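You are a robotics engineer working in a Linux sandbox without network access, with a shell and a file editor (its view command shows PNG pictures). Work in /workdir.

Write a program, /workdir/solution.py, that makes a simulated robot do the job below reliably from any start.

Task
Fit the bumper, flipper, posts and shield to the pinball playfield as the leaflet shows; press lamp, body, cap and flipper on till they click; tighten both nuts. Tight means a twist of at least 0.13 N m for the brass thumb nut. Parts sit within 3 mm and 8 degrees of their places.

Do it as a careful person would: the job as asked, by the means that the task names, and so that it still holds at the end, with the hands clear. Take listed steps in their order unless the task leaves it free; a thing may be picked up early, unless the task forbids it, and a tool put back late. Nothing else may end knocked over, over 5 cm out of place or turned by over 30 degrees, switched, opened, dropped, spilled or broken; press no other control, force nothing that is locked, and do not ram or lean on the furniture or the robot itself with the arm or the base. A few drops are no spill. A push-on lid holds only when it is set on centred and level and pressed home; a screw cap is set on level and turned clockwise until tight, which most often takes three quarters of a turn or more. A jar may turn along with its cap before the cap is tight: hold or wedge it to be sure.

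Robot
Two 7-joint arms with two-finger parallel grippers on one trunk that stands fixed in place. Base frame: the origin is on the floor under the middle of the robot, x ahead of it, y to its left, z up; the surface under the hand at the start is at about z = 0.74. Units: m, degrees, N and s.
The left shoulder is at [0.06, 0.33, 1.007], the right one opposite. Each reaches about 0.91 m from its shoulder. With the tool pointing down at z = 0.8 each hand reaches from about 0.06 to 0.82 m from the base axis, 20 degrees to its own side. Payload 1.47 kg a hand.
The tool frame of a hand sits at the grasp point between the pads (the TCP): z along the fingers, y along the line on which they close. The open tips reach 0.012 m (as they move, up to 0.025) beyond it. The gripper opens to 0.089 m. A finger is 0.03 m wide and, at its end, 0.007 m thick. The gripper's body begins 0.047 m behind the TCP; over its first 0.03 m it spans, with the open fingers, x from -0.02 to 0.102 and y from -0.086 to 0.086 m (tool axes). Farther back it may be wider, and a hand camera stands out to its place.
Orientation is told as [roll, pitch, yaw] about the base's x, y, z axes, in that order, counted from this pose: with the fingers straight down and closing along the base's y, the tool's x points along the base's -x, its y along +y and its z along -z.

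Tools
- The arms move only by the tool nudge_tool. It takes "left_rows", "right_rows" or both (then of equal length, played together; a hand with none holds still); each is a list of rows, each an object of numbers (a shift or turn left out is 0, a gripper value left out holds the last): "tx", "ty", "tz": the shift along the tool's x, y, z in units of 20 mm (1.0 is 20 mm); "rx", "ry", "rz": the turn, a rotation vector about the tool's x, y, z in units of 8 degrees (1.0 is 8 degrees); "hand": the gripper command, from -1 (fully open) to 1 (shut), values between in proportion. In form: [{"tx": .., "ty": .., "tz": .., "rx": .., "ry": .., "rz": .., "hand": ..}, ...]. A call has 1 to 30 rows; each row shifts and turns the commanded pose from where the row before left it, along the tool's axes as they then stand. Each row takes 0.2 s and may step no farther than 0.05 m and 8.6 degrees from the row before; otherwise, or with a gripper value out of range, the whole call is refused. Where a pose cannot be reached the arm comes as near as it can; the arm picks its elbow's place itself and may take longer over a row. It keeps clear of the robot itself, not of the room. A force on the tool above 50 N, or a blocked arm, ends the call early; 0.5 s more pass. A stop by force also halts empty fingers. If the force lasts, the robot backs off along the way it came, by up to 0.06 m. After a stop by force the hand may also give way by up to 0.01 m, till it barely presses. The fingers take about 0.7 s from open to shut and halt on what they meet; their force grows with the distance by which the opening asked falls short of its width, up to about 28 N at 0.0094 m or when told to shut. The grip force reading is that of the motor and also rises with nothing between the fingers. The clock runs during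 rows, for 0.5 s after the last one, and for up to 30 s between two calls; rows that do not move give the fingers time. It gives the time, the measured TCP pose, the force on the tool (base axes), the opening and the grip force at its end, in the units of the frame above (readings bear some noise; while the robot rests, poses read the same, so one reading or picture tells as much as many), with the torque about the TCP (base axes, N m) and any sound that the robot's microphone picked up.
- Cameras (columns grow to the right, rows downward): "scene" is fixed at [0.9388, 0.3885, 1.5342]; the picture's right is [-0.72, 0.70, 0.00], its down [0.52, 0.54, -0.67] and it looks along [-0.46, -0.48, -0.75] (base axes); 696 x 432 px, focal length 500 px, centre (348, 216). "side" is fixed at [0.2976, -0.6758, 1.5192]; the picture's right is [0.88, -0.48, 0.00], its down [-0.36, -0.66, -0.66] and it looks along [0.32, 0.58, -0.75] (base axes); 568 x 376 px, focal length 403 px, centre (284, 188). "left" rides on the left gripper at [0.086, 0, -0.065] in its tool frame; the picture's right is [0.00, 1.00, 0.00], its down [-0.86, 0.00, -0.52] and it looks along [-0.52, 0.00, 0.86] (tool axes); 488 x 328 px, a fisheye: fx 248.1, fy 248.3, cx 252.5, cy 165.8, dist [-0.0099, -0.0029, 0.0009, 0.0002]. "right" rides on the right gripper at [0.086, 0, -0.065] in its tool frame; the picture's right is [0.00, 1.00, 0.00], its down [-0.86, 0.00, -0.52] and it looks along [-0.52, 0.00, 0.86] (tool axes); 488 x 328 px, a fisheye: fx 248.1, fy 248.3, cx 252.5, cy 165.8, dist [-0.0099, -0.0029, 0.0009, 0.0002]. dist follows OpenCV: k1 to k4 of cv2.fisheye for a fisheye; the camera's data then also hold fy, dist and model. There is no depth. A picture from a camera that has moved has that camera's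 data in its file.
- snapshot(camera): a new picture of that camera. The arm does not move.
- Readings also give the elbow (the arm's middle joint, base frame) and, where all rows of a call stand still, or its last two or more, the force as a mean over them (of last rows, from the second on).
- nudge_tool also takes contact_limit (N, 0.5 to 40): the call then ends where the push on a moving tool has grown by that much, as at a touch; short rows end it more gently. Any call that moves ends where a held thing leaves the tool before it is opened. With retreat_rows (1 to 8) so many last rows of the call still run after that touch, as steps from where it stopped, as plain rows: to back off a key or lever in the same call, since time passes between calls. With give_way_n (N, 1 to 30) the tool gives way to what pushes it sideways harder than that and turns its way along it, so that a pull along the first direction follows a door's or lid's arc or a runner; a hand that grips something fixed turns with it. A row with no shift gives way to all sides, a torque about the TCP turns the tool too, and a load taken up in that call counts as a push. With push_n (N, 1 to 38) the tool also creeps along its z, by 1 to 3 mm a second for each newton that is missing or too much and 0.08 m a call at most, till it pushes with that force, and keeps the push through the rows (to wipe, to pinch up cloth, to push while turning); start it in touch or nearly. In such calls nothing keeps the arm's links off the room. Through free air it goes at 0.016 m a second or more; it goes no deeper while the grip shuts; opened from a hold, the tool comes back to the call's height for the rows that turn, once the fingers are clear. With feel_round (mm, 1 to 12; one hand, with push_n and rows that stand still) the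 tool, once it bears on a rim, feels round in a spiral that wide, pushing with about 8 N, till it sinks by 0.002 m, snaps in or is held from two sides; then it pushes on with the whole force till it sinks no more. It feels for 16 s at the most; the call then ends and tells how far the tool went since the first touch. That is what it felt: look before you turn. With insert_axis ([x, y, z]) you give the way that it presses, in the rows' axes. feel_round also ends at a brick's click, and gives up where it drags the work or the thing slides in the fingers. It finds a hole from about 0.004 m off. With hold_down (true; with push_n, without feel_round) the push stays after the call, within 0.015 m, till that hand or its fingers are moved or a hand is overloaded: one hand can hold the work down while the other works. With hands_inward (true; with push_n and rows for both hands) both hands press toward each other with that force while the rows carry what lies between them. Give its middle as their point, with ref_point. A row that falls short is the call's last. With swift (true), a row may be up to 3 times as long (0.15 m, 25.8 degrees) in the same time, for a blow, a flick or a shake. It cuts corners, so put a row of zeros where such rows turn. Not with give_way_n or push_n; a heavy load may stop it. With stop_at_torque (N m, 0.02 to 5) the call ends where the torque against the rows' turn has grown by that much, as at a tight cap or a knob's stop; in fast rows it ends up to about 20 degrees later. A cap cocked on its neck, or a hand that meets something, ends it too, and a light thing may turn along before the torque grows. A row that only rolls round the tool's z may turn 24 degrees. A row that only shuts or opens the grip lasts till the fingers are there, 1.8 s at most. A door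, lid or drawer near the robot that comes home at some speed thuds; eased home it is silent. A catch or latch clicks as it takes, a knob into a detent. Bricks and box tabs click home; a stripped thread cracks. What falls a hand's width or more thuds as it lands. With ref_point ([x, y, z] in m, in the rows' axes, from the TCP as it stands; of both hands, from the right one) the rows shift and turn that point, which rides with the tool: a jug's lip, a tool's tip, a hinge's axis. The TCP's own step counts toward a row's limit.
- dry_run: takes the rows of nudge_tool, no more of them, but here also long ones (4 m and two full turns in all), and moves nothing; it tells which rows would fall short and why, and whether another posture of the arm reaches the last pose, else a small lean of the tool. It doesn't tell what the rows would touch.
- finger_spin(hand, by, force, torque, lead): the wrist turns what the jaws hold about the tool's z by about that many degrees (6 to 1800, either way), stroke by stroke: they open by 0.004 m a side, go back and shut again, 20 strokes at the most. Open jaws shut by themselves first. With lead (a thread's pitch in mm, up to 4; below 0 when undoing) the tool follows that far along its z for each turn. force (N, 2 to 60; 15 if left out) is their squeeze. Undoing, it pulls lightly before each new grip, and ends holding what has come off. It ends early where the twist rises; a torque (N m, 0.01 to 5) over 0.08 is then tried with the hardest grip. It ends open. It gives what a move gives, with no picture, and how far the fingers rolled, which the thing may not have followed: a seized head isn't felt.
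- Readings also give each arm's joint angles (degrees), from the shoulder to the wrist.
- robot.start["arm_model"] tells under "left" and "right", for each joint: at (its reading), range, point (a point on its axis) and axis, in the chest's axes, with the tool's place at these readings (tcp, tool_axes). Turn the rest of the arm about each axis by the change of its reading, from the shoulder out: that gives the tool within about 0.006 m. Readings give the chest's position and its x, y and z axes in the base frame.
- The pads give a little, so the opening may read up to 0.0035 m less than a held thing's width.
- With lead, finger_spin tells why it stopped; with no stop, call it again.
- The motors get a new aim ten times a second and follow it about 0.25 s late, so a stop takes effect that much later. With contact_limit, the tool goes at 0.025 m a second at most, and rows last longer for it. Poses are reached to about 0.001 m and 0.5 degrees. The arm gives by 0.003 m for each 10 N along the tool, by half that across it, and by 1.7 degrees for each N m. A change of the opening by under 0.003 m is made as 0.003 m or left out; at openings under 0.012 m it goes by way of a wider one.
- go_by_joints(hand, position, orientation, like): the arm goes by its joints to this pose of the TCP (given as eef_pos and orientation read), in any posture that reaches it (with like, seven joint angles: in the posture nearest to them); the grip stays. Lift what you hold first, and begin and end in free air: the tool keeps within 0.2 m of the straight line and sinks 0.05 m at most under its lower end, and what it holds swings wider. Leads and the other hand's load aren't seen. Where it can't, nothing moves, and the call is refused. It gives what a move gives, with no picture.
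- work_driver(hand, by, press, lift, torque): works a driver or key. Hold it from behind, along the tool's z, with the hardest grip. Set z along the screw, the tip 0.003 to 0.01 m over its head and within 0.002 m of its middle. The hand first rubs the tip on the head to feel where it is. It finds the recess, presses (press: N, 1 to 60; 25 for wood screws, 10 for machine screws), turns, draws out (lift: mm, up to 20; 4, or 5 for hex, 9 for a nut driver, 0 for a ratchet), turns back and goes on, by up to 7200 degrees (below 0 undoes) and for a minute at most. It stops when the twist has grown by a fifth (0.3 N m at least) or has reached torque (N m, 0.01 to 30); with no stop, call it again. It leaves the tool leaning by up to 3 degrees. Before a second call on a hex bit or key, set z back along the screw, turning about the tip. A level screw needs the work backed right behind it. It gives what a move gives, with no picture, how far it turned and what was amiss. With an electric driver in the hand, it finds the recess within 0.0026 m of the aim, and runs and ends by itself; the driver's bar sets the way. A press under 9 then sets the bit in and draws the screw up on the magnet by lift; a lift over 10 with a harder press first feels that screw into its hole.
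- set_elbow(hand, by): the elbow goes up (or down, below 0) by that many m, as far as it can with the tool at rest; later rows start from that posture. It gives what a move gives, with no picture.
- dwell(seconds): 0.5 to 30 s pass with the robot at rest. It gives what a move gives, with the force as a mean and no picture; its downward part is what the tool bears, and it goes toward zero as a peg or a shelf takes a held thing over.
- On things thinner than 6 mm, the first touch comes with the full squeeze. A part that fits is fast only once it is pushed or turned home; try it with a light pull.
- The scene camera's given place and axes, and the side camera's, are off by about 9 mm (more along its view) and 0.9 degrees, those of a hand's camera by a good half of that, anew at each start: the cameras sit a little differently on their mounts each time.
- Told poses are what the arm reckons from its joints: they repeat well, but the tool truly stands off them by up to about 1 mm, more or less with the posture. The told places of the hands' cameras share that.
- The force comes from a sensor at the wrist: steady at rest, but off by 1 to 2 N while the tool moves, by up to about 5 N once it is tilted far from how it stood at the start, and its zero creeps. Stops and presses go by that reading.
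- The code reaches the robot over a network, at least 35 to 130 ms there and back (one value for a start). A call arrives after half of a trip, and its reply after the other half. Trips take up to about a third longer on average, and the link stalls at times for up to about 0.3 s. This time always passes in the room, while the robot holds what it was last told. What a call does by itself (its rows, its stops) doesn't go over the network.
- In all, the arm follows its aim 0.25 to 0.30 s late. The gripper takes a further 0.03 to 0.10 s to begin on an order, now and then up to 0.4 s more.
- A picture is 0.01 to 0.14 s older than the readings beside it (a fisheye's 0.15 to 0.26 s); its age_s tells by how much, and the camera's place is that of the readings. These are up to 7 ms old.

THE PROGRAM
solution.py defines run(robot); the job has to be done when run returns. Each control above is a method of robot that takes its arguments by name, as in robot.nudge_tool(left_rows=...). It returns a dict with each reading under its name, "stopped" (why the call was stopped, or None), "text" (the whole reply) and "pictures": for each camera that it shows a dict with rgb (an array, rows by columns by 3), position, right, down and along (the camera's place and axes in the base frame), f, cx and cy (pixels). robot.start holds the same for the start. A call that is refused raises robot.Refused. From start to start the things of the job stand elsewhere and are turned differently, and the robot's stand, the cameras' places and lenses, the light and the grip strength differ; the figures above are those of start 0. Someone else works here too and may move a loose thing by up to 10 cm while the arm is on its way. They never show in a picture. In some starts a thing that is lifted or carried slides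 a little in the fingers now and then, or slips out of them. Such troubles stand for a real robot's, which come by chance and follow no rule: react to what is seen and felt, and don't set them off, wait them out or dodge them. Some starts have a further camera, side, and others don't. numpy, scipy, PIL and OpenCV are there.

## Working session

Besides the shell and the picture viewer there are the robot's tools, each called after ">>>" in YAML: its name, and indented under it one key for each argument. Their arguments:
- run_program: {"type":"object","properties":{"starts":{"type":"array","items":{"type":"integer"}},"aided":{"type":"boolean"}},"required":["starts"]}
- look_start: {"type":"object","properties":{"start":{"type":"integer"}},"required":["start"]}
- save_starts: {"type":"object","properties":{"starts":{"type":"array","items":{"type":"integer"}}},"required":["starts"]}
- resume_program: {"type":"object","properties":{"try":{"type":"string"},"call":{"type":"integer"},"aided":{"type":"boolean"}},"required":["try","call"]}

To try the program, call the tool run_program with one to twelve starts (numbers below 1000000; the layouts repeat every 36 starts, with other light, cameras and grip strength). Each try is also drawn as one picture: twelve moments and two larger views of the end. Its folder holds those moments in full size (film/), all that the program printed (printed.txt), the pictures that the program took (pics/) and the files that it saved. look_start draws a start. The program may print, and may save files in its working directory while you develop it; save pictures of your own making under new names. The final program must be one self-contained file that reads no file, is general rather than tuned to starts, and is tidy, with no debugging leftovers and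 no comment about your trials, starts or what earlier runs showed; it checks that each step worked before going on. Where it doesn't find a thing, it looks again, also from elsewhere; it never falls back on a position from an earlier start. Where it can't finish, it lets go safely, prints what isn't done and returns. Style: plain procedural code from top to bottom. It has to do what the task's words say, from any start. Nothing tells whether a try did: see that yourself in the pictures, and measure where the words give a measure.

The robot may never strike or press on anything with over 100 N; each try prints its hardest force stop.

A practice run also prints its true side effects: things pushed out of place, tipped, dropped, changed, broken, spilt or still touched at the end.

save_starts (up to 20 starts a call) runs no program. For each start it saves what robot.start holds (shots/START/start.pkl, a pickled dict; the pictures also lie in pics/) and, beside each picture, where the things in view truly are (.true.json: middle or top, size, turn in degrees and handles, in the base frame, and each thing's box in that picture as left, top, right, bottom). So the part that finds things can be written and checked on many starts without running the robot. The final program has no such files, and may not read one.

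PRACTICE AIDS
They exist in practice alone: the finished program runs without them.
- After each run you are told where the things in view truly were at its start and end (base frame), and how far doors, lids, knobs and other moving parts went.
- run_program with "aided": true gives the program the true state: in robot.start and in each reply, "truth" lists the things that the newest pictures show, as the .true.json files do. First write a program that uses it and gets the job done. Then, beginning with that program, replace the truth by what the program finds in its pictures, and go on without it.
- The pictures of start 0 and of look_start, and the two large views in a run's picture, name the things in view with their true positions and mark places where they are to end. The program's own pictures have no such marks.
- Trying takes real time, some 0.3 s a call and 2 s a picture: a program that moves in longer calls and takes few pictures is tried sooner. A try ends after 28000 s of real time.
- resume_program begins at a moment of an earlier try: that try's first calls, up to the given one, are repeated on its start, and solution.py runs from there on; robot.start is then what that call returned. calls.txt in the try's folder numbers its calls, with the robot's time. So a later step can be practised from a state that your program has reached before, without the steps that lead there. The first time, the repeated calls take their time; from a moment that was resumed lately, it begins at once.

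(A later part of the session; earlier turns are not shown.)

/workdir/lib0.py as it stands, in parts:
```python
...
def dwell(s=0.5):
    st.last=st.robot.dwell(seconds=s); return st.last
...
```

View /workdir/v/m.png

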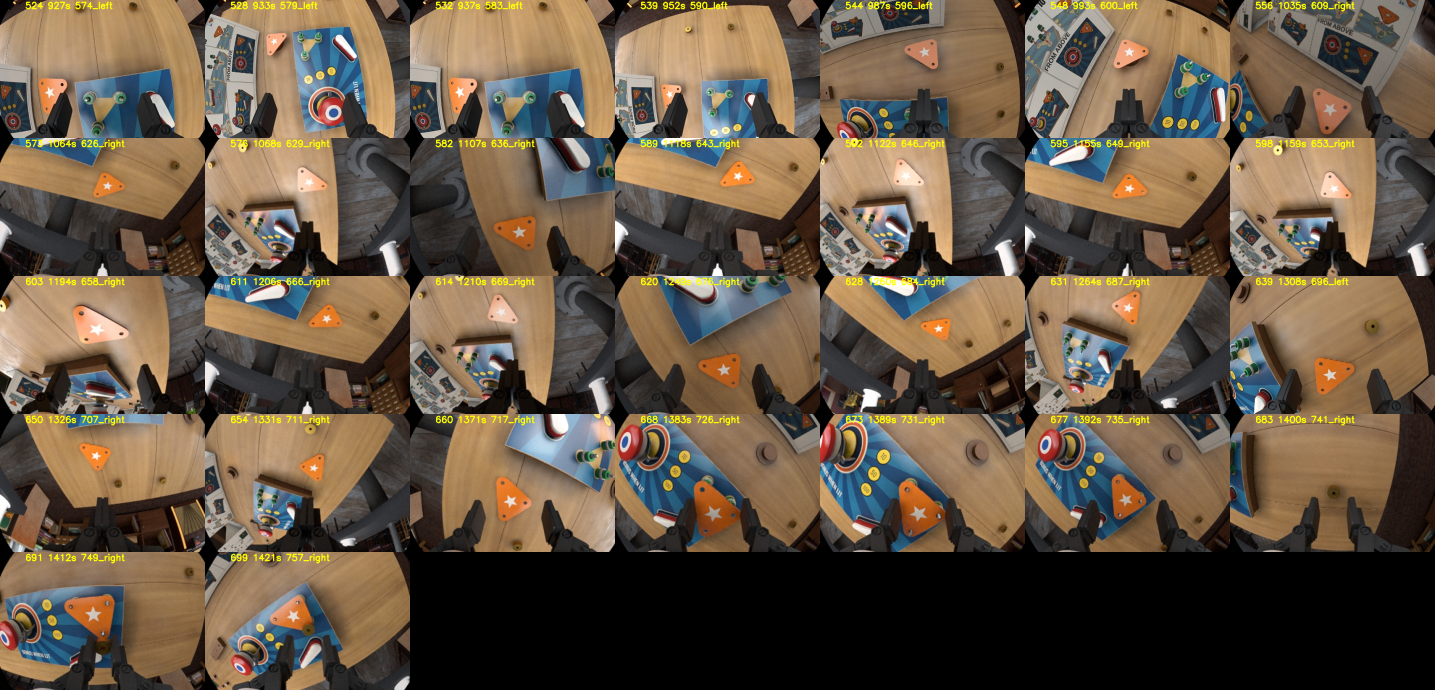

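```bash
cd /workdir && cat > v/probe2.py <<'E'
def run(robot):
    r = robot.dwell(seconds=0.5)
    for s in (robot.start, r):
        print([l[:200] for l in s["text"].split("\n") if not l.startswith(("left", "right", "chest"))])
E
cp v/probe2.py solution.py; awk 'NR>=255 && NR<=275 || NR>=720{printf "%s%s:%.1f ", (NR%10==0? "["NR"]":""), substr($4,1,1), $2-t} {t=$2}' runs/040_start249/calls.txt | sed 's/d:1\.[0-9] s:0\.[0-9]/L/g; s/n://g'
```

```text
g:1.6 1.3 L 1.0 [260]0.8 3.4 0.9 1.2 0.8 1.3 1.2 1.2 1.1 1.2 [270]0.8 0.8 1.8 1.3 1.0 1.2 [720]2.1 0.8 0.8 1.1 3.8 1.0 1.8 1.2 3.1 1.0 [730]1.9 0.8 0.8 1.0 3.0 1.0 1.9 0.8 0.8 1.2 [740]3.3 1.0 1.8 0.9 0.8 1.2 3.3 1.0 1.9 0.8 [750]0.8 1.2 2.9 1.0 2.1 1.0 0.7 1.0 4.2 1.0 [760]1.9 0.8 0.8 1.1 4.6 1.0 1.9 0.8 0.8 1.2 [770]3.4 0.9 1.8 0.8 0.8 1.2 4.5 1.4 1.8 0.8 [780]0.8 1.1 3.0 1.0 2.7 0.7 0.8 1.0 3.0 1.7 [790]2.9 1.6 0.7 1.0 3.4 1.4 1.7 0.8 1.6 1.2 [800]3.3 1.0 1.8 0.9 0.9 1.0 3.2 1.0 2.6 0.8 [810]0.8 2.0 3.3 1.0 1.8 0.8 1.2 3.3 1.0 2.6 [820]0.8 0.9 3.0 1.8 1.7 0.8 1.0 3.4 1.0 1.9 [830]0.8 0.8 0.9 3.0 1.0 1.9 0.8 1.2 1.1 1.0 [840]0.7 1.0 2.1 1.0 0.7 1.0 3.9 1.0 1.1 1.2 [850]4.8 0.9 1.6 1.7 g:1.5 g:1.7 g:1.7 g:1.8 1.9 d:1.1 [860]s:0.0 1.1 2.1 1.0 2.3 g:1.2 1.3 L 1.0 [870]0.8 1.7 2.5 1.0 1.3 L 1.8 g:3.4 0.9 [880]1.2 L 2.2 0.8 0.8 1.0 5.4 1.0 3.1 [890]0.9 5.4 1.0 3.0 0.8 0.8 0.9 5.6 0.9 3.2 [900]0.9 6.2 1.8 3.7 0.8 1.8 5.3 1.0 3.0 0.8 [910]0.8 0.9 5.4 1.0 3.0 0.8 0.7 1.0 5.4 1.0 [920]3.1 0.8 0.7 1.0 5.4 1.0 3.0 0.9 1.0 5.4 [930]1.0 3.0 0.7 1.0 5.4 1.0 2.9 0.8 1.0 5.4 [940]1.0 2.9 0.8 1.0 5.4 1.0 3.1 0.8 0.7 1.0 [950]5.4 1.0 3.0 0.7 0.8 1.0 5.4 1.0 2.9 1.1 [960]1.0 5.4 1.0 2.9 1.0 5.4 1.0 2.9 0.8 0.8 [970]1.0 5.4 0.9 3.0 0.8 1.0 5.3 1.0 3.1 0.8 [980]0.8 1.1 5.4 1.0 3.0 0.8 1.2 5.3 1.0 3.0 [990]0.8 0.7 1.0 5.4 1.0 3.0 0.7 0.9 1.0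 5.4 [1000]0.9 3.9 1.0 1.7 1.0 1.4 0.8 0.7 1.0 2.3 [1010]1.1 1.1 1.6 0.8 1.1 3.8 1.0 1.2 0.8 1.0 [1020]2.7 0.9 1.6 g:0.9 g:2.4 g:2.4 
```

>>> resume_program:
  try: "040_start249"
  call: 576

```text
start 249: the program ran to its end; ended at 1069 s after 1 calls; force stops 0; side effects: none; picture: runs/042_start249/film.png
truly, at the start (base frame, m): pinball playfield piece middle [0.698, 0.113, 0.775], turned -79.0 degrees; skirt spring middle [0.803, 0.41, 0.744], turned -48.0 degrees; yellow bumper skirt middle [0.476, 0.385, 0.748], turned -150.0 degrees; kicker ring middle [0.544, 0.187, 0.753], turned 102.0 degrees; green star post middle [0.55, 0.123, 0.752], turned -11.0 degrees; green star post middle [0.547, -0.09, 0.752], turned 49.0 degrees; green star post middle [0.58, 0.047, 0.752], turned -15.0 degrees; orange slingshot shield middle [0.853, 0.026, 0.759], turned -80.0 degrees; orange bumper lamp middle [0.821, 0.25, 0.746], turned -107.0 degrees; white bumper body middle [0.516, 0.063, 0.755], turned -165.0 degrees; red bumper cap middle [0.556, 0.289, 0.75], turned -99.0 degrees; flipper bat middle [0.633, -0.104, 0.751], turned 53.0 degrees; brass thumb nut middle [0.699, -0.191, 0.746], turned 25.0 degrees; brass thumb nut middle [0.831, -0.179, 0.746], turned -125.0 degrees
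truly, at the end (base frame, m): pinball playfield piece middle [0.674, 0.104, 0.775], turned -86.0 degrees; skirt spring middle [0.689, 0.177, 0.778], turned -89.0 degrees; yellow bumper skirt middle [0.689, 0.178, 0.785], turned -179.0 degrees; kicker ring middle [0.687, 0.177, 0.782], turned 94.0 degrees; green star post middle [0.744, 0.001, 0.786], turned 82.0 degrees; green star post middle [0.736, 0.051, 0.786], turned 68.0 degrees; green star post middle [0.7, 0.004, 0.786], turned -33.0 degrees; orange slingshot shield middle [0.556, -0.097, 0.741], turned 3.0 degrees; orange bumper lamp middle [0.688, 0.178, 0.812], turned -177.0 degrees; white bumper body middle [0.688, 0.178, 0.811], turned -160.0 degrees; red bumper cap middle [0.688, 0.178, 0.83], turned -125.0 degrees; flipper bat middle [0.633, 0.035, 0.787], turned -85.0 degrees; brass thumb nut middle [0.699, -0.191, 0.746], turned 25.0 degrees; brass thumb nut middle [0.831, -0.179, 0.746], turned -125.0 degrees; round oak rest middle [0.86, 0.021, 0.749], turned -80.0 degrees; red player middle [0.453, 0.704, 0.75], turned -79.0 degrees
['taken']
['clock: 1068.8']
```

>>> resume_program:
  try: "040_start249"
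  call: 668

```text
start 249: the program ran to its end; ended at 1384 s after 1 calls; force stops 1, the hardest at 76 N; side effects: pop shield is still touched; picture: runs/043_start249/film.png
truly, at the start (base frame, m): pinball playfield piece middle [0.698, 0.113, 0.775], turned -79.0 degrees; skirt spring middle [0.803, 0.41, 0.744], turned -48.0 degrees; yellow bumper skirt middle [0.476, 0.385, 0.748], turned -150.0 degrees; kicker ring middle [0.544, 0.187, 0.753], turned 102.0 degrees; green star post middle [0.55, 0.123, 0.752], turned -11.0 degrees; green star post middle [0.547, -0.09, 0.752], turned 49.0 degrees; green star post middle [0.58, 0.047, 0.752], turned -15.0 degrees; orange slingshot shield middle [0.853, 0.026, 0.759], turned -80.0 degrees; orange bumper lamp middle [0.821, 0.25, 0.746], turned -107.0 degrees; white bumper body middle [0.516, 0.063, 0.755], turned -165.0 degrees; red bumper cap middle [0.556, 0.289, 0.75], turned -99.0 degrees; flipper bat middle [0.633, -0.104, 0.751], turned 53.0 degrees; brass thumb nut middle [0.699, -0.191, 0.746], turned 25.0 degrees; brass thumb nut middle [0.831, -0.179, 0.746], turned -125.0 degrees
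truly, at the end (base frame, m): pinball playfield piece middle [0.674, 0.104, 0.775], turned -86.0 degrees; yellow bumper skirt middle [0.689, 0.178, 0.785], turned -179.0 degrees; kicker ring middle [0.687, 0.177, 0.782], turned 94.0 degrees; green star post middle [0.744, 0.001, 0.786], turned 82.0 degrees; green star post middle [0.736, 0.051, 0.786], turned 68.0 degrees; green star post middle [0.7, 0.004, 0.786], turned -33.0 degrees; orange slingshot shield middle [0.72, 0.024, 0.825], turned -85.0 degrees; white bumper body middle [0.688, 0.178, 0.811], turned -160.0 degrees; red bumper cap middle [0.688, 0.178, 0.83], turned -125.0 degrees; flipper bat middle [0.633, 0.035, 0.787], turned -85.0 degrees; brass thumb nut middle [0.699, -0.191, 0.746], turned 25.0 degrees; brass thumb nut middle [0.831, -0.179, 0.746], turned -125.0 degrees; round oak rest middle [0.86, 0.021, 0.749], turned -80.0 degrees; pinball leaflet middle [1.002, 0.194, 0.873], turned -83.0 degrees; drilled oak block middle [0.739, 0.392, 0.749], turned -79.0 degrees; red player middle [0.453, 0.704, 0.75], turned -79.0 degrees
['taken']
['clock: 1384.2', 'stops so far: 1, the hardest at 76 N']
```

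```bash
cd /workdir && grep -l "stops so" -r runs --include=*.txt | head -3; grep -h "stops so" -r runs --include=*.txt | head -3 | cut -c1-200; grep -h "!!" runs/0[2-4]*/log.txt | grep -v "torque grew\|held thing" | sed -E 's/[0-9]+/N/g' | sort | uniq -c | sort -rn | head; grep -h "^   grip" runs/0[2-4]*/log.txt | awk '{print}' | sed -E 's/ +/ /g' | awk -F'F' '{print $2}' | tr -d '[]' | awk '{if($3>8)print $3}' | sort -n | tr '\n' ' '
```

```text
runs/015_start0/log.txt
runs/043_start249/printed.txt
   push [-70.4  22.4  50.4] F [-0.3  0.2  2.1] op 0.0 ['heard: snap', 'stops so far: 1', 'stopped in row 2 (left hand): the arm was blocked; the commanded pose is now the measured one']
   eased [-73.1  20.   50.2] F [ 0.1 -0.2  0.3] op 0.0 ['stops so far: 1']
   touch [-71.9  19.8  21.8] F [ 0.  -0.1  0.2] op 0.0475 ['stops so far: 1', 'touch']
      4    !! N ['stopped in row N (right hand): the arm was blocked; the commanded pose is now the measured one']
      4    !! N ['stopped in row N (left hand): the arm was blocked; the commanded pose is now the measured one']
      3    !! N ['stopped in row N (left hand): the arm was blocked (hand on something outside); the commanded pose is now the m']
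      2    !! N ['stopped in row N (left hand): the force on the tool passed its limit at N N (the readings are from after the ']
      2    !! N ['heard: thud, thud, thud']
      2    !! N ['heard: thud']
      1    !! N ['heard: pop']
8.4 9.2 9.6 10.2 10.5 10.5 10.8 11.2 11.6 11.9 14.5 
```

>>> resume_program:
  try: "040_start249"
  call: 624

```text
start 249: the program ran to its end; ended at 1256 s after 1 calls; force stops 1, the hardest at 76 N; side effects: none; picture: runs/044_start249/film.png
truly, at the start (base frame, m): pinball playfield piece middle [0.698, 0.113, 0.775], turned -79.0 degrees; skirt spring middle [0.803, 0.41, 0.744], turned -48.0 degrees; yellow bumper skirt middle [0.476, 0.385, 0.748], turned -150.0 degrees; kicker ring middle [0.544, 0.187, 0.753], turned 102.0 degrees; green star post middle [0.55, 0.123, 0.752], turned -11.0 degrees; green star post middle [0.547, -0.09, 0.752], turned 49.0 degrees; green star post middle [0.58, 0.047, 0.752], turned -15.0 degrees; orange slingshot shield middle [0.853, 0.026, 0.759], turned -80.0 degrees; orange bumper lamp middle [0.821, 0.25, 0.746], turned -107.0 degrees; white bumper body middle [0.516, 0.063, 0.755], turned -165.0 degrees; red bumper cap middle [0.556, 0.289, 0.75], turned -99.0 degrees; flipper bat middle [0.633, -0.104, 0.751], turned 53.0 degrees; brass thumb nut middle [0.699, -0.191, 0.746], turned 25.0 degrees; brass thumb nut middle [0.831, -0.179, 0.746], turned -125.0 degrees
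truly, at the end (base frame, m): pinball playfield piece middle [0.674, 0.104, 0.775], turned -86.0 degrees; yellow bumper skirt middle [0.689, 0.178, 0.785], turned -179.0 degrees; kicker ring middle [0.687, 0.177, 0.782], turned 94.0 degrees; green star post middle [0.744, 0.001, 0.786], turned 82.0 degrees; green star post middle [0.736, 0.051, 0.786], turned 68.0 degrees; green star post middle [0.7, 0.004, 0.786], turned -33.0 degrees; orange slingshot shield middle [0.635, -0.111, 0.741], turned -23.0 degrees; white bumper body middle [0.688, 0.178, 0.811], turned -160.0 degrees; red bumper cap middle [0.688, 0.178, 0.83], turned -125.0 degrees; flipper bat middle [0.633, 0.035, 0.787], turned -85.0 degrees; brass thumb nut middle [0.699, -0.191, 0.746], turned 25.0 degrees; brass thumb nut middle [0.831, -0.179, 0.746], turned -125.0 degrees; round oak rest middle [0.86, 0.021, 0.749], turned -80.0 degrees; red player middle [0.453, 0.704, 0.75], turned -79.0 degrees; cracked player middle [0.555, 0.602, 0.75], turned -79.0 degrees
['clock: 1255.0', 'stops so far: 1, the hardest at 76 N', 'stopped in row 3 (right hand): the held thing left the tool; the commanded pose is now the measured one']
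['clock: 1256.1', 'stops so far: 1, the hardest at 76 N']
```

>>> resume_program:
  try: "040_start249"
  call: 607

```text
start 249: the program ran to its end; ended at 1201 s after 1 calls; force stops 1, the hardest at 76 N; side effects: none; picture: runs/045_start249/film.png
truly, at the start (base frame, m): pinball playfield piece middle [0.698, 0.113, 0.775], turned -79.0 degrees; skirt spring middle [0.803, 0.41, 0.744], turned -48.0 degrees; yellow bumper skirt middle [0.476, 0.385, 0.748], turned -150.0 degrees; kicker ring middle [0.544, 0.187, 0.753], turned 102.0 degrees; green star post middle [0.55, 0.123, 0.752], turned -11.0 degrees; green star post middle [0.547, -0.09, 0.752], turned 49.0 degrees; green star post middle [0.58, 0.047, 0.752], turned -15.0 degrees; orange slingshot shield middle [0.853, 0.026, 0.759], turned -80.0 degrees; orange bumper lamp middle [0.821, 0.25, 0.746], turned -107.0 degrees; white bumper body middle [0.516, 0.063, 0.755], turned -165.0 degrees; red bumper cap middle [0.556, 0.289, 0.75], turned -99.0 degrees; flipper bat middle [0.633, -0.104, 0.751], turned 53.0 degrees; brass thumb nut middle [0.699, -0.191, 0.746], turned 25.0 degrees; brass thumb nut middle [0.831, -0.179, 0.746], turned -125.0 degrees
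truly, at the end (base frame, m): pinball playfield piece middle [0.674, 0.104, 0.775], turned -86.0 degrees; yellow bumper skirt middle [0.689, 0.178, 0.785], turned -179.0 degrees; kicker ring middle [0.687, 0.177, 0.782], turned 94.0 degrees; green star post middle [0.744, 0.001, 0.786], turned 82.0 degrees; green star post middle [0.736, 0.051, 0.786], turned 68.0 degrees; green star post middle [0.7, 0.004, 0.786], turned -33.0 degrees; orange slingshot shield middle [0.614, -0.103, 0.741], turned -16.0 degrees; white bumper body middle [0.688, 0.178, 0.811], turned -160.0 degrees; red bumper cap middle [0.688, 0.178, 0.83], turned -125.0 degrees; flipper bat middle [0.633, 0.035, 0.787], turned -85.0 degrees; brass thumb nut middle [0.699, -0.191, 0.746], turned 25.0 degrees; brass thumb nut middle [0.831, -0.179, 0.746], turned -125.0 degrees; round oak rest middle [0.86, 0.021, 0.749], turned -80.0 degrees; red player middle [0.453, 0.704, 0.75], turned -79.0 degrees; cracked player middle [0.555, 0.602, 0.75], turned -79.0 degrees
['clock: 1200.1', 'stops so far: 1, the hardest at 76 N', 'stopped in row 3 (right hand): the held thing left the tool; the commanded pose is now the measured one']
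['clock: 1201.2', 'stops so far: 1, the hardest at 76 N']
```

>>> resume_program:
  try: "040_start249"
  call: 585

```text
start 249: the program ran to its end; ended at 1113 s after 1 calls; force stops 1, the hardest at 76 N; side effects: none; picture: runs/046_start249/film.png
truly, at the start (base frame, m): pinball playfield piece middle [0.698, 0.113, 0.775], turned -79.0 degrees; skirt spring middle [0.803, 0.41, 0.744], turned -48.0 degrees; yellow bumper skirt middle [0.476, 0.385, 0.748], turned -150.0 degrees; kicker ring middle [0.544, 0.187, 0.753], turned 102.0 degrees; green star post middle [0.55, 0.123, 0.752], turned -11.0 degrees; green star post middle [0.547, -0.09, 0.752], turned 49.0 degrees; green star post middle [0.58, 0.047, 0.752], turned -15.0 degrees; orange slingshot shield middle [0.853, 0.026, 0.759], turned -80.0 degrees; orange bumper lamp middle [0.821, 0.25, 0.746], turned -107.0 degrees; white bumper body middle [0.516, 0.063, 0.755], turned -165.0 degrees; red bumper cap middle [0.556, 0.289, 0.75], turned -99.0 degrees; flipper bat middle [0.633, -0.104, 0.751], turned 53.0 degrees; brass thumb nut middle [0.699, -0.191, 0.746], turned 25.0 degrees; brass thumb nut middle [0.831, -0.179, 0.746], turned -125.0 degrees
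truly, at the end (base frame, m): pinball playfield piece middle [0.674, 0.104, 0.775], turned -86.0 degrees; yellow bumper skirt middle [0.689, 0.178, 0.785], turned -179.0 degrees; kicker ring middle [0.687, 0.177, 0.782], turned 94.0 degrees; green star post middle [0.744, 0.001, 0.786], turned 82.0 degrees; green star post middle [0.736, 0.051, 0.786], turned 68.0 degrees; green star post middle [0.7, 0.004, 0.786], turned -33.0 degrees; orange slingshot shield middle [0.588, -0.098, 0.741], turned -9.0 degrees; white bumper body middle [0.688, 0.178, 0.811], turned -160.0 degrees; red bumper cap middle [0.688, 0.178, 0.83], turned -125.0 degrees; flipper bat middle [0.633, 0.035, 0.787], turned -85.0 degrees; brass thumb nut middle [0.699, -0.191, 0.746], turned 25.0 degrees; brass thumb nut middle [0.831, -0.179, 0.746], turned -125.0 degrees; round oak rest middle [0.86, 0.021, 0.749], turned -80.0 degrees; red player middle [0.453, 0.704, 0.75], turned -79.0 degrees; cracked player middle [0.555, 0.602, 0.75], turned -79.0 degrees
['clock: 1111.9', 'stops so far: 1, the hardest at 76 N', 'stopped in row 1 (right hand): the force on the tool passed its limit at 76 N (the readings are from after the stop); the commanded pose is now the measured one']
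['clock: 1112.9', 'stops so far: 1, the hardest at 76 N']
```

```bash
cd /workdir && cp v/clean3.py solution.py && cat src/f_find.py && grep -n -A14 "def flipper\|def shield" src/e_shapes.py
```

```text
# ---------------------------------------------------------------- colours

WOOD_TINT = np.array([1.214, 1.0, 0.753])

# Ranges of hue, saturation and brightness; a paint may have several.
PAINTS = {
    "wood": [(24, 40, 0.17, 0.56, 70, 300)],
    "yellow": [(41, 66, 0.15, 2, 60, 300)],
    "amber": [(23, 37, 0.56, 2, 110, 300)],
    "orange": [(14, 32, 0.56, 2, 90, 300), (14, 25.5, 0.15, 2, 140, 300), (14, 45, 0.2, 2, 238, 300)],
    "brass": [(30, 64, 0.56, 2, 30, 300), (39, 64, 0.15, 2, 60, 300)],
    "red": [(-20, 13, 0.25, 2, 40, 300)],
    "green": [(95, 175, 0.2, 2, 20, 300)],
    "blue": [(200, 245, 0.15, 2, 40, 300)],
    "white": [(-99, 400, -1, 0.2, 70, 300)],
    "dark": [(-99, 400, -1, 2, -20, 110)],
}


def paint_map(view, paint):
    """How well each pixel matches a paint, from 0 to 1; steel is what is paler than the wood round it."""
    if paint not in view.paints:
        smooth = cv2.GaussianBlur(view.rgb, (0, 0), 0.8)
        hue, saturation, brightness = cv2.split(cv2.cvtColor(smooth, cv2.COLOR_RGB2HSV))
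        if paint == "steel":
            match = within(saturation / wood_level(view, saturation), -1, 0.68, 0.25)
            match = cv2.morphologyEx(match, cv2.MORPH_TOPHAT, np.ones((45, 45)))
        else:
            hue = (hue + 60) % 360 - 60
            match = np.max([within(hue, *limits[:2], 3) * within(saturation, *limits[2:4], 0.08)
                            * within(brightness, *limits[4:], 20) for limits in PAINTS[paint]], 0)
        view.paints[paint] = np.uint8(255 * match)
    return view.paints[paint] / np.float32(255)


def within(values, low, high, softness):
    return np.clip(np.minimum(values - low, high - values) / softness + 0.5, 0, 1)


def wood_level(view, values):
    """What an image's values are on the bare table round each pixel."""
    wood = paint_map(view, "wood") + 1e-4

    def spread(image):
        small = cv2.resize(image, None, fx=0.125, fy=0.125, interpolation=cv2.INTER_AREA)
        return cv2.resize(cv2.GaussianBlur(small, (0, 0), 4), image.shape[::-1]) + 0.02 * image.mean()

    return spread(values * wood) / spread(wood) + 1e-3


def against_wood(view):
    """The logarithm of each pixel's colour over that of the bare table round it."""
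    return np.dstack([np.log(channel / wood_level(view, channel)) for channel in cv2.split(view.rgb + 8)])


def shown_facets(view, shape, pose, stride):
    """Every so many of a placed shape's facets that a view shows, with their pixels and their shares of the area."""
    eye = apply(inverse(pose), view.pose[:3, 3])
    areas = (np.cross(shape.widths, shape.lengths) * unit(eye - shape.centres)).sum(1)
    facets = np.flatnonzero(areas[:len(shape.paints)] > 0)[::stride]
    facets = facets[~hidden(shape, shape.centres[facets], eye)]
    return facets, project(view, apply(pose, shape.centres[facets])), areas[facets] / (areas[facets].sum() + 1e-12)


def paint_share(view, shape, pose):
    """The share of a placed shape's visible surface that shows its own paint."""
    facets, pixels, shares = shown_facets(view, shape, pose, 3)
    return shares @ sum(sample(paint_map(view, paint), pixels) * (shape.paints[facets] == paint)
                        for paint in set(shape.paints))


def evenness(view, shape, pose):
    """How alike in colour those facets of a placed shape are that face the same way; 1 is best."""
    facets, pixels, shares = shown_facets(view, shape, pose, 1)
    colours, normals, paints = sample(view.rgb, pixels), shape.normals[facets], shape.paints[facets]
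    differences = np.linalg.norm(colours[:, None] - colours, axis=2)
    mates = (normals @ normals.T > 0.995) * (paints[:, None] == paints) * (1 - np.eye(len(facets))) * shares
    spread = shares @ ((differences * mates).sum(1) / (mates.sum(1) + 1e-12)) / (shares @ mates.any(1) + 1e-12)
    return max(1 - spread / (shares @ differences @ shares + 20), 0.1)


# ---------------------------------------------------------------- the table as a map

MAP_STEP = 0.003


def to_cells(points):
    return (np.asarray(points)[..., :2] - WORK_LOW) / MAP_STEP


def shadow(view, points, z):
    """The map cells at a height that lie behind the hull of some points in a view."""
    eye = view.pose[:3, 3]
    cast = eye + (points - eye) * ((eye[2] - z) / np.maximum(eye[2] - points[:, 2:], 0.01))
    return cv2.convexHull(np.int32(to_cells(cast).round()))


def mosaic(job, views, images, height=0.0, screens=None):
    """The views' images of the table blended onto a level map, and where it is seen well enough.

    What the screens cover is left out.
    """
    grid = plane_grid(WORK_LOW, WORK_HIGH, MAP_STEP, TABLE_Z + height)
    screens = screens_of(job) + [part_points(part) for part in job.parts] if screens is None else screens
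    total, weights = 0.0, 1e-9
    for view, image in zip(views, images):
        pixels = project(view, grid)
        rays = view.pose[:3, 3] - grid
        weight = np.float32((sample(view.clear, pixels) > 0.99) * (0.3 * rays[..., 2] / (rays ** 2).sum(-1)) ** 3)
        weight *= sample(job.table, to_cells(grid - rays * height / rays[..., 2:]))
        for points in screens:
            cv2.fillConvexPoly(weight, shadow(view, points, TABLE_Z + height), 0)
        weight = cv2.erode(weight, np.ones((3, 3)))
        total = total + sample(np.atleast_3d(image), pixels) * weight[..., None]
        weights = weights + weight
    seen = weights > 0.005
    return np.squeeze(total * (seen / weights)[..., None]), seen


def peaks(values, spacing, count, least):
    """The places of a map's highest peaks."""
    values, found = values.copy(), []
    while len(found) < count and values.max() > least:
        cell = cv2.minMaxLoc(values)[3]
        found.append(WORK_LOW + np.array(cell) * MAP_STEP)
        cv2.circle(values, cell, int(spacing / MAP_STEP), 0, -1)
    return found


def find_leaflets(job, views):
    """The poses of the leaflets' lower edges, with x leading away from the robot."""
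    paper, _ = mosaic(job, views, (paint_map(view, "white") - paint_map(view, "wood") for view in views))
    half = int(0.26 / MAP_STEP) * MAP_STEP
    cells = plane_grid((-half, -half), (half + MAP_STEP / 2,) * 2, MAP_STEP)
    yaws, scores = np.arange(-40, 41, 2), []
    for yaw in yaws:
        x, y, _ = np.moveaxis(apply(turn("z", -yaw), cells), -1, 0)
        inside, beside = abs(y) < 0.21, abs(abs(y) - 0.225) < 0.015
        strips = ((abs(x - 0.008) < 0.008) & inside, (abs(x + 0.008) < 0.008) & inside, (abs(x - 0.01) < 0.01) & beside)
        kernel = sum(share * strip / strip.sum() for share, strip in zip((0.5, -0.4, -0.1), strips))
        scores.append(cv2.filter2D(paper, -1, kernel, borderType=cv2.BORDER_CONSTANT))
    best_yaw = yaws[np.argmax(scores, 0)]
    leaflets = []
    for place in peaks(np.max(scores, 0), 0.4, 3, 0.4):
        pose = upright(*place, TABLE_Z, sample(np.float32(best_yaw), to_cells(place)))
        near = [view for y in (-0.21, 0.21) for view in best_views(views, apply(pose, (0, y, 0)), 0.04, 3)]
        poses = [pose @ turn("z", yaw) @ LEAFLET_SLOPE for yaw in np.arange(-5, 5.1, 0.5)]
        leaflets.append(search_shape(near, LEAFLET, poses, 0.018, 0.0015)[0][1] @ inverse(LEAFLET_SLOPE))
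    return leaflets


def screens_of(job):
    """The corners of the playfield's plate, of its two rails and of the leaflets."""
    x, y = BOARD_HALF + 0.002
    rails = [((end * x, -y, -BOARD_TOP), (end * (x - 0.016), y, 0)) for end in (-1, 1)]
    boxes = [apply(job.board, box_points(*box, 1)) for box in [((-x, -y, -0.013), (x, y, 0))] + rails]
    wedge = [(x, y, z) for y in (-0.213, 0.213) for x, z in ((-0.004, 0), (0.135, 0.267), (0.195, 0))]
    return boxes + [apply(leaflet, wedge) for leaflet in job.leaflets]


def off_board(board, points):
    """How far points lie outside the playfield's outline; below zero inside it."""
    return (abs(apply(inverse(board), points)[..., :2]) - BOARD_HALF).max(-1)


def find_table(job, views):
    """The map cells of the table top round the playfield."""
    wood, _ = mosaic(job, views, (paint_map(view, "wood") for view in views))
    wood = cv2.morphologyEx(np.uint8(wood > 0.3), cv2.MORPH_OPEN, np.ones((7, 7)))
    outline = max(cv2.findContours(wood, cv2.RETR_EXTERNAL, cv2.CHAIN_APPROX_SIMPLE)[0], key=cv2.contourArea)
    table = cv2.fillConvexPoly(0 * wood, cv2.convexHull(outline), 1)
    x, y, _ = np.moveaxis(plane_grid(WORK_LOW, WORK_HIGH, MAP_STEP), -1, 0)
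    return table * (abs(y - job.board[1, 3]) < PATCH_HALF) * (x < 1.0)


# ---------------------------------------------------------------- finding the parts

def part_kind(count, paint, middle, size, tilts, fallen, period, least):
    """How a part is found.

    Its paint shows over a size round its middle. It is laid out at one of the tilts and may fall to the others.
    It looks the same after a turn by the period (0: round), and a sight scores at least so much.
    """
    return SimpleNamespace(count=count, paint=paint, middle=np.array(middle) * MM, size=size * MM,
                           tilts=tilts, fallen=fallen, period=period, least=least)


KINDS = {
    "cap": part_kind(1, "red", (0, 0, 16), 56, (0,), (180,), 0, 0.4),
    "skirt": part_kind(1, "yellow", (0, 0, 7), 54, (0,), (180, 131), 0, 0.4),
    "shield": part_kind(1, "orange", (0, 0, 3), 56, (0,), (180,), 360, 0.4),
    "body": part_kind(1, "steel", (0, 0, 24), 48, (0,), (55, 90, 180), 0, 0.4),
    "flipper": part_kind(1, "steel", (22, 0, 20), 30, (0,), (90, -90, 180), 360, 0.4),
    "post": part_kind(3, "green", (0, 0, 15), 17, (0,), (90, 180), 0, 0.2),
    "nut": part_kind(2, "brass", (0, 0, 10), 20, (0,), (90, 180), 0, 0.25),
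    "lamp": part_kind(1, "amber", (0, 0, 17), 14, (90,), (), 0, 0.2),
    "ring": part_kind(1, "steel", (0, 0, 42), 56, (57, 36, 0), (180,), 180, 0.2),
    "spring": part_kind(1, "steel", (0, 0, 5), 22, (0,), (90,), 0, 0.2),
}
REST_HEIGHT = 0.018


def resting(name, place, yaw, tilt, height=0.0):
    """The pose of a part that lies with its middle over a place, on something of that height."""
    pose = turn("z", yaw) @ turn("x", tilt)
    middle = apply(pose, KINDS[name].middle)
    return shift(*place[:2] - middle[:2], TABLE_Z + height - apply(pose, SHAPES[name].points)[:, 2].min()) @ pose


def rest_poses(name, place, tilt, height, step=15):
    yaws = range(0, 360 if tilt % 180 else max(KINDS[name].period, 1), step)
    return [resting(name, place, yaw, tilt, height) for yaw in yaws]


def best_views(views, point, radius, count, screens=()):
    """The views that show a spot best."""
    rim = point + lifted(arc((0, 0), radius, 12)[0])

    def worth(view):
        ray = view.pose[:3, 3] - point
        shown = sample(view.clear, project(view, rim))
        for points in screens:
            hull = shadow(view, points, point[2])
            shown = shown * [cv2.pointPolygonTest(hull, tuple(cell), False) < 0 for cell in to_cells(rim)]
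        return shown.mean() ** 4 * max(ray[2], 0) ** 0.5 / np.linalg.norm(ray) ** 1.5

    rated = sorted(((worth(view), view) for view in views), key=lambda item: -item[0])
    return [view for value, view in rated[:count] if value >= 0.4 * rated[0][0]]


def likeness(views, shape, pose, weight=0.8):
    """How much the views look like a shape at a pose, from its edges and, by a weight, its paint."""
    return np.mean([edge_scores(view, shape, pose)[0] * (1 - weight * (1 - paint_share(view, shape, pose)))
                    for view in views])


def fit_part(views, name, pose, slack):
    """Refines a loose part's pose; gives (likeness, pose), with the x axis level where the part is round."""
    about = upright(*apply(pose, KINDS[name].middle), heading(pose[:, 0]))
    _, pose = fit_shape(views, SHAPES[name], pose, slack, about)
    if KINDS[name].period == 0 and abs(pose[2, 2]) < 0.99:
        pose = pose @ turn("z", heading(pose[2, :2]) - 90)
    return likeness(views, SHAPES[name], pose, 0.3 if name == "ring" else 0.8), pose


def ranked(views, name, fits):
    """Some fits, as (score, pose), with the best first; small round parts are told apart by their shading too."""
    def merit(fit):
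        return fit[0] * np.mean([evenness(view, SHAPES[name], fit[1]) for view in views])

    return sorted(fits, key=merit if name in ("nut", "post") and len(fits) > 1 else lambda fit: fit[0], reverse=True)


def sight(views, name, poses, span, step):
    """The best fit of a resting part near some poses, as (likeness, pose)."""
    spin = 10 if KINDS[name].period or abs(poses[0][2, 2]) < 0.9 else 0.1
    slack = (4, 4, 0.1, 2 if name == "ring" else 0.1, 0.1, spin)
    rough = ranked(views, name, search_shape(views[:2], SHAPES[name], poses, span, step))[:4]
    return ranked(views, name, [fit_part(views, name, pose, slack) for _, pose in rough])[0]


def leaned(views, name, rest):
    """The best fit of a part that leans on something beside a resting pose; it scores only if the lean is plain."""
    shape, pose = SHAPES[name], rest
    for size in (1.0, 0.5):
        about = upright(*apply(pose, KINDS[name].middle), heading(pose[:, 0]))
        changes = itertools.product((0,), (0,), (-3, 0, 3, 6, 9), (-10, 0, 10), (-10, 0, 10), (0,))
        leans = [about @ twist(size * np.array(change)) @ inverse(about) @ pose for change in changes]
        _, pose = search_shape(views, shape, leans, 0.006 * size, 0.001)[0]
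        score, pose = fit_part(views, name, pose, (3, 3, 3, 6, 6, 6))
    heights, before = (apply(placed, shape.points)[:, 2] for placed in (pose, rest))
    plain = heights.min() > before.min() - 2.5 * MM and abs(heights - before).max() > 4 * MM
    return (score - 0.07) * plain, pose


def part_points(part):
    return apply(part.pose, SHAPES[part.name].points)


def find_kind(job, views, name, height, astray):
    """Sights of a kind of part that lies at a height over the table.

    One that is astray may lie any way up, and so it counts for less if it is seen from one side only.
    """
    kind = KINDS[name]
    thin = name == "ring"
    level = apply(resting(name, np.zeros(2), 0, kind.tilts[0], height), kind.middle)[2]
    screens = screens_of(job)[3 * (height == BOARD_TOP):]
    paint, _ = mosaic(job, views, (paint_map(view, kind.paint) for view in views), level - TABLE_Z,
                      screens + [part_points(part) for part in job.parts])
    if height == BOARD_TOP:
        paint *= off_board(job.board, plane_grid(WORK_LOW, WORK_HIGH, MAP_STEP)) < 0
    paint = cv2.morphologyEx(paint, cv2.MORPH_TOPHAT, np.ones((7 if thin else int(kind.size / MAP_STEP) + 3,) * 2))
    width = 0.35 * kind.size / MAP_STEP
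    blobs = cv2.GaussianBlur(paint, (0, 0), width) - 0.8 * cv2.GaussianBlur(paint, (0, 0), 2.2 * width)
    found = []
    for place in peaks(blobs, max(0.6 * kind.size, 0.025), kind.count + 7, max(0.005, 0.15 * blobs.max())):
        span = 0.036 if thin else 0.002 + 0.35 * kind.size + 0.004 * astray
        if any(score > 0.33 and np.linalg.norm(apply(pose, kind.middle)[:2] - place) < span for score, pose in found):
            continue
        near = best_views(views, np.r_[place, level], 0.5 * kind.size, 3, screens)
        stereo = np.ptp(unit([view.pose[:3, 3] - (*place, level) for view in near]), axis=0).max() > 0.15
        fits = [sight(near, name, rest_poses(name, place, tilt, height), span, min(0.002, span / 9))
                for tilt in kind.tilts + kind.fallen * astray]
        best = max(score for score, _ in fits)
        if stereo and (astray or thin) and 0.04 < best < 0.6:
            fits += [leaned(near, name, pose) for score, pose in fits if score > 0.4 * best]
        score, pose = ranked(near, name, fits)[0]
        found.append((score * (0.6 if astray and not stereo else 1.0), pose))
        if sum(score > 0.5 for score, _ in found) >= missing(job, name) + 2 * (kind.count > 1):
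            break
    return found


def middle_of(part):
    return apply(part.pose, KINDS[part.name].middle)


def overlapping(part, others):
    """Whether a part would share its place with one of the others."""
    points = part_points(part)[::5]
    return any((KDTree(part_points(other)).query(points)[0] < 0.004).mean() > 0.25 for other in others)


def pierces(board, part):
    """Whether a part would have to pass through the playfield's plate."""
    points = part_points(part)
    return ((off_board(board, points) < -0.003) & (abs(points[:, 2] - board[2, 3] + 0.008) < 0.004)).any()


def spot_parts(job, views, name, astray):
    """What may be the missing parts of a kind in some views; each has a score and a doubt.

    The doubt comes from earlier misses there, and from the playfield's print, whose lines may look like a part's.
    """
    heights = {REST_HEIGHT * (name == "shield"), *(0.0, BOARD_TOP) * astray} if views else ()
    sights = [SimpleNamespace(name=name, pose=pose, score=score)
              for height in heights for score, pose in find_kind(job, views, name, height, astray) if score > 0.07]
    for part in sights:
        part.doubt = 0.12 * sum(np.linalg.norm(miss[:2, 3] - middle_of(part)[:2]) < 0.03 for miss in job.misses)
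        part.doubt += 0.15 * (off_board(job.board, middle_of(part)) < 0)
    return [part for part in sights if not pierces(job.board, part)]


def accept(job, sights, caution=0.0):
    """Adds the sights that are sure enough to the known parts, while any are missing; gives the others, best first."""
    doubtful = []
    for part in sorted(sights, key=lambda part: part.doubt - part.score):
        if not missing(job, part.name) or overlapping(part, job.parts):
            continue
        if part.score > KINDS[part.name].least + (caution and caution + part.doubt):
            job.parts.append(part)
            job.clutter = beside(part, job.clutter, 0.008)
            note("   found", part.name, round(part.score, 2), middle_of(part), round(tilt_of(part.pose)), true_offset(job, part.name, part.pose, part.pose) if len(job.clutter) else "") #dev
        elif not overlapping(part, doubtful):
            doubtful.append(part)
            if len(doubtful) < 3: note("   doubt", part.name, round(part.score, 2), middle_of(part), round(tilt_of(part.pose))) #dev
    return doubtful


def beside(part, points, distance):
    """Those of some points that lie below a part or, as seen from above, at least a distance from it."""
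    own = part_points(part)
    return points[(KDTree(own[:, :2]).query(points[:, :2])[0] > distance) | (points[:, 2] < own[:, 2].min() - 0.004)]


def missing(job, name):
    return KINDS[name].count - sum(part.name == name for part in job.parts)


def find_clutter(job, views):
    """Points over whatever else lies on the table."""
    ratios, _ = mosaic(job, views, map(against_wood, views), 0.015)
    grid = plane_grid(WORK_LOW, WORK_HIGH, MAP_STEP, TABLE_Z + 0.019)
    odd = np.uint8((abs(ratios.mean(-1)) + 1.5 * np.ptp(ratios, axis=-1) > 0.27) & (off_board(job.board, grid) > 0.016))
    odd = cv2.morphologyEx(cv2.morphologyEx(odd, cv2.MORPH_CLOSE, np.ones((3, 3))), cv2.MORPH_OPEN, np.ones((4, 4)))
    for outline in cv2.findContours(odd, cv2.RETR_EXTERNAL, cv2.CHAIN_APPROX_SIMPLE)[0]:
        if min(cv2.minAreaRect(outline)[1]) * MAP_STEP < 0.06:
            mirrored = np.int32(np.round(2 * np.array(cv2.minEnclosingCircle(outline)[0]))) - outline
            cv2.fillConvexPoly(odd, cv2.convexHull(np.r_[outline, mirrored]), 1)
    points = grid[odd > 0]
    for part in job.parts:
        points = beside(part, points, 0.003)
    for shield in (part for part in job.parts if part.name == "shield"):
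        rest = shield.pose[:3, 3] + plane_grid((-0.014, -0.014), (0.015, 0.015), 2 * MM, -0.008).reshape(-1, 3)
        points = np.vstack([points[np.linalg.norm(points - shield.pose[:3, 3], axis=1) > 0.055], rest])
    return points
58:def shield_shape():
59-    plate = loft(rounded_outline(HOLES_MM, (10, 10, 10), 2.5), "orange", (None, 0), (0, 0), (0, 3), (None, 3))
60-    holes = [lathe(14, "orange", (3.5, 3), (3, 3), "dark", (3, 0), "orange", (3.5, 0), at=hole) for hole in HOLES_MM]
61-    tips = arc((0, 0), 1, 10)[0] * np.tile((12.7, 5), 5)[:, None]
62-    star = np.linspace(tips, np.roll(tips, -1, 0), 3, endpoint=False, axis=1).reshape(-1, 2)
63-    return joined(plate, *holes, loft((star, unit(star)), "orange", (0.5, 3.1), (0, 3.1), "white", (None, 3.1)))
64-
65-
66-SHAPES = {
67-    "spring": lathe(32, "steel", (9.1, 4), (9.1, 1.3), (9.35, 0.75), (9.9, 0.5), (10.45, 0.75), (10.7, 1.3),
68-                    (10.7, 7.7), (10.45, 8.25), (9.9, 8.5), (9.35, 8.25), (9.1, 7.7), (9.1, 4)),
69-    "skirt": lathe(48, "yellow", (8.7, 7), (13, 7), (25, 0), (27, 0), (27, 1), (13, 10), (13, 17), (8.7, 17), (8.7, 7),
70-                   (9, 7)),
71-    "ring": ring_shape(),
72-    "lamp": lathe(20, "brass", (0, 0), (3, 0), (3.7, 0.3), (4, 1), (4, 9.2), "amber", (6.4, 11.7), (6.4, 21),
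```

```bash
cd /workdir && sed -n '/^def look_at/,$p' src/i_look.py
```

```text
def look_at(job, point, name):
    """Close slanting views of a point where a part may be, from two sides on which nothing hides it."""
    relief = make_relief(job)
    angles = np.array(list(itertools.product(range(0, 360, 30), (-12, 3, 20, 35, 50))))
    tools = np.array([tool_pose(point, *pair) for pair in angles]) @ frame(-apply(CAMERA_IN_TOOL, (0, -0.04, 0.22)))
    rays = unit(apply(tools, CAMERA_IN_TOOL[None, :3, 3]) - point)
    room = margin(relief, point + rays * np.arange(0.03, 0.2, 0.003)[:, None])
    extra = angles[:, 1] / 40 + 6 * rays[:, 0, 2] + 8 / (1 + room)
    views = []
    for _ in range(2):
        arm, tool = easiest(job, relief, tools, 0.0, extra)
        if arm is not None and travel(job, arm, tool, relief):
            if gap_now(job, arm) > 0.002:
                set_opening(job, arm, 0)
            views.append(look(job, arm))
            keep(job, "close", views[-1]) #dev
            apart = np.linalg.norm(rays[:, 0] - unit(views[-1].pose[:3, 3] - point), axis=1)
            extra = extra - 4 * np.minimum(apart, 0.9)
            if off_board(job.board, point) < 0:
                follow_board(job, views[-1])
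            if KINDS[name].size < 0.025:
                views.append(peer(job, arm, relief, 0.085 * unit(point - views[-1].pose[:3, 3])))
                keep(job, "peer", views[-1]) #dev
    return views


def look_closer(job, name, places, astray=True):
    """Looks for the missing parts of a kind at some places in turn; gives the sights that stay doubtful.

    What shows far from the place counts for less.
    """
    doubtful = []
    for place in places[:3]:
        sights = spot_parts(job, look_at(job, place, name), name, astray) if missing(job, name) else []
        for part in sights:
            part.score *= np.interp(np.linalg.norm((middle_of(part) - place)[:2]), (0.08, 0.16), (1.0, 0.6))
        doubtful = accept(job, doubtful + sights, caution=0.15)
    return doubtful


def find_again(job, name, places):
    """Looks for missing parts first where they may be and then all over the table."""
    doubtful = look_closer(job, name, places)
    doubtful += look_closer(job, name, [middle_of(part) for part in doubtful[:1]])
    for aside in (0.0, -0.07):
        if missing(job, name):
            views = []
            for arm in job.arms.values():
                set_opening(job, arm, 0)
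                views += sweep_table(job, arm, aside)
            for view in views: keep(job, "again", view) #dev
            likely = accept(job, spot_parts(job, views, name, True), caution=1.0)
            doubtful = accept(job, doubtful + look_closer(job, name, [middle_of(part) for part in likely]))


def discount_shadows(job, part):
    """Takes off the map what was held for clutter round a part but shows as bare wood from close by."""
    for view in look_at(job, middle_of(part), part.name):
        bare = sample(paint_map(view, "wood") * view.clear, project(view, job.clutter)) > 0.9
        job.clutter = np.vstack([job.clutter[~bare], beside(part, job.clutter[bare], 0.04)])


def forget(job, part):
    job.parts = [other for other in job.parts if other is not part]


def move_board(job, pose):
    job.board = pose
    for step in job.steps:
        if step.part:
            step.part.pose = pose @ step.seat


def follow_board(job, view):
    """Brings the playfield's pose up to date from a view; False if too little of its print shows."""
    view = SimpleNamespace(**{**vars(view), "clear": view.clear.copy()})
    held = job.arms[view.hand].held
    covers = [part_points(step.part) for step in job.steps if step.part]
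    for points in covers + ([apply(view.tool @ held.in_hand, SHAPES[held.name].points)] if held else []):
        cv2.fillConvexPoly(view.clear, cv2.convexHull(np.int32(project(view, points).round())), 0)
    reaches, slack = (8, 5, 3, 2), (4, 4, 0.3, 0.05, 0.05, 1.5)
    track = track_print(view, job.board, reaches, slack)
    for near in (job.board, None):
        if track.share < 0.4:
            track = max(track, track_print(view, match_print(view, near)[0], reaches, slack), key=lambda fit: fit.count)
    note("   board", track.count, round(track.share, 2), untwist(inverse(job.board) @ track.pose).round(1)) #dev
    jumped = np.linalg.norm((track.pose - job.board)[:2, 3]) > 0.015
    seen = track.count > 25 and track.share > (0.5 if jumped else 0.3)
    if seen:
        move_board(job, upright(*track.pose[:3, 3], heading(track.pose[:, 0])))
    return seen


def look_over_board(job, arm):
    """A view from a hand that hovers over the playfield, whose pose it brings up to date; None if that isn't seen.

    Where the fingers hide the print, the hand draws back for a look at it.
    """
    hover, view = arm.aim, look(job, arm)
    if follow_board(job, view):
        return view
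    ahead = unit(hover[:2, 0] + hover[:2, 2])
    tools = np.array([shift(*-back * ahead) @ raised(hover) for back in (0, 0.05, 0.1, 0.14)])
    usable = np.isfinite(efforts(arm, make_relief(job), tools, hand_points(FULL_OPENING)))
    glide(job, arm, tools[0])
    glide(job, arm, tools[np.flatnonzero(usable).max(initial=0)])
    seen = follow_board(job, look(job, arm))
    for pose in (tools[0], hover)[:1 + seen]:
        glide(job, arm, pose)
    return look(job, arm) if seen else None


def on_seat(job, step, views, felt):
    """Whether some views show a step's part on its pin; the ring may lean in its holes.

    A faint sight will do for what is yet to click, and for the thin spring if it was felt to go on.
    """
    seat = job.board @ step.seat
    others = [(PINS, job.board)] + [(SHAPES[other.name], other.part.pose) for other in job.steps if other.done]
    pivot = frame(seat[:3, 3]) @ shift(z=0.008) @ frame(rotation=seat[:3, :3])
    score = 0.0
    for height, lean in itertools.product(np.arange(0, 1.2 * step.drop + MM, 1.5 * MM), (0, 7, -7)):
        if views and (lean == 0 or step.name == "ring"):
            pose = shift(z=height) @ pivot @ turn("x", lean) @ inverse(pivot) @ seat
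            shape = screened(SHAPES[step.name], pose, others)
            _, pose = fit_shape(views, shape, pose, (0.5, 0.5, 0.5, 1, 1, 1.5), pose)
            score = max(score, likeness(views, shape, pose))
    note("   seated", round(score, 2), true_offset(job, step.name, seat, seat)) #dev
    return score > (0.06 if step.click or felt and step.name == "spring" else 0.21)
```

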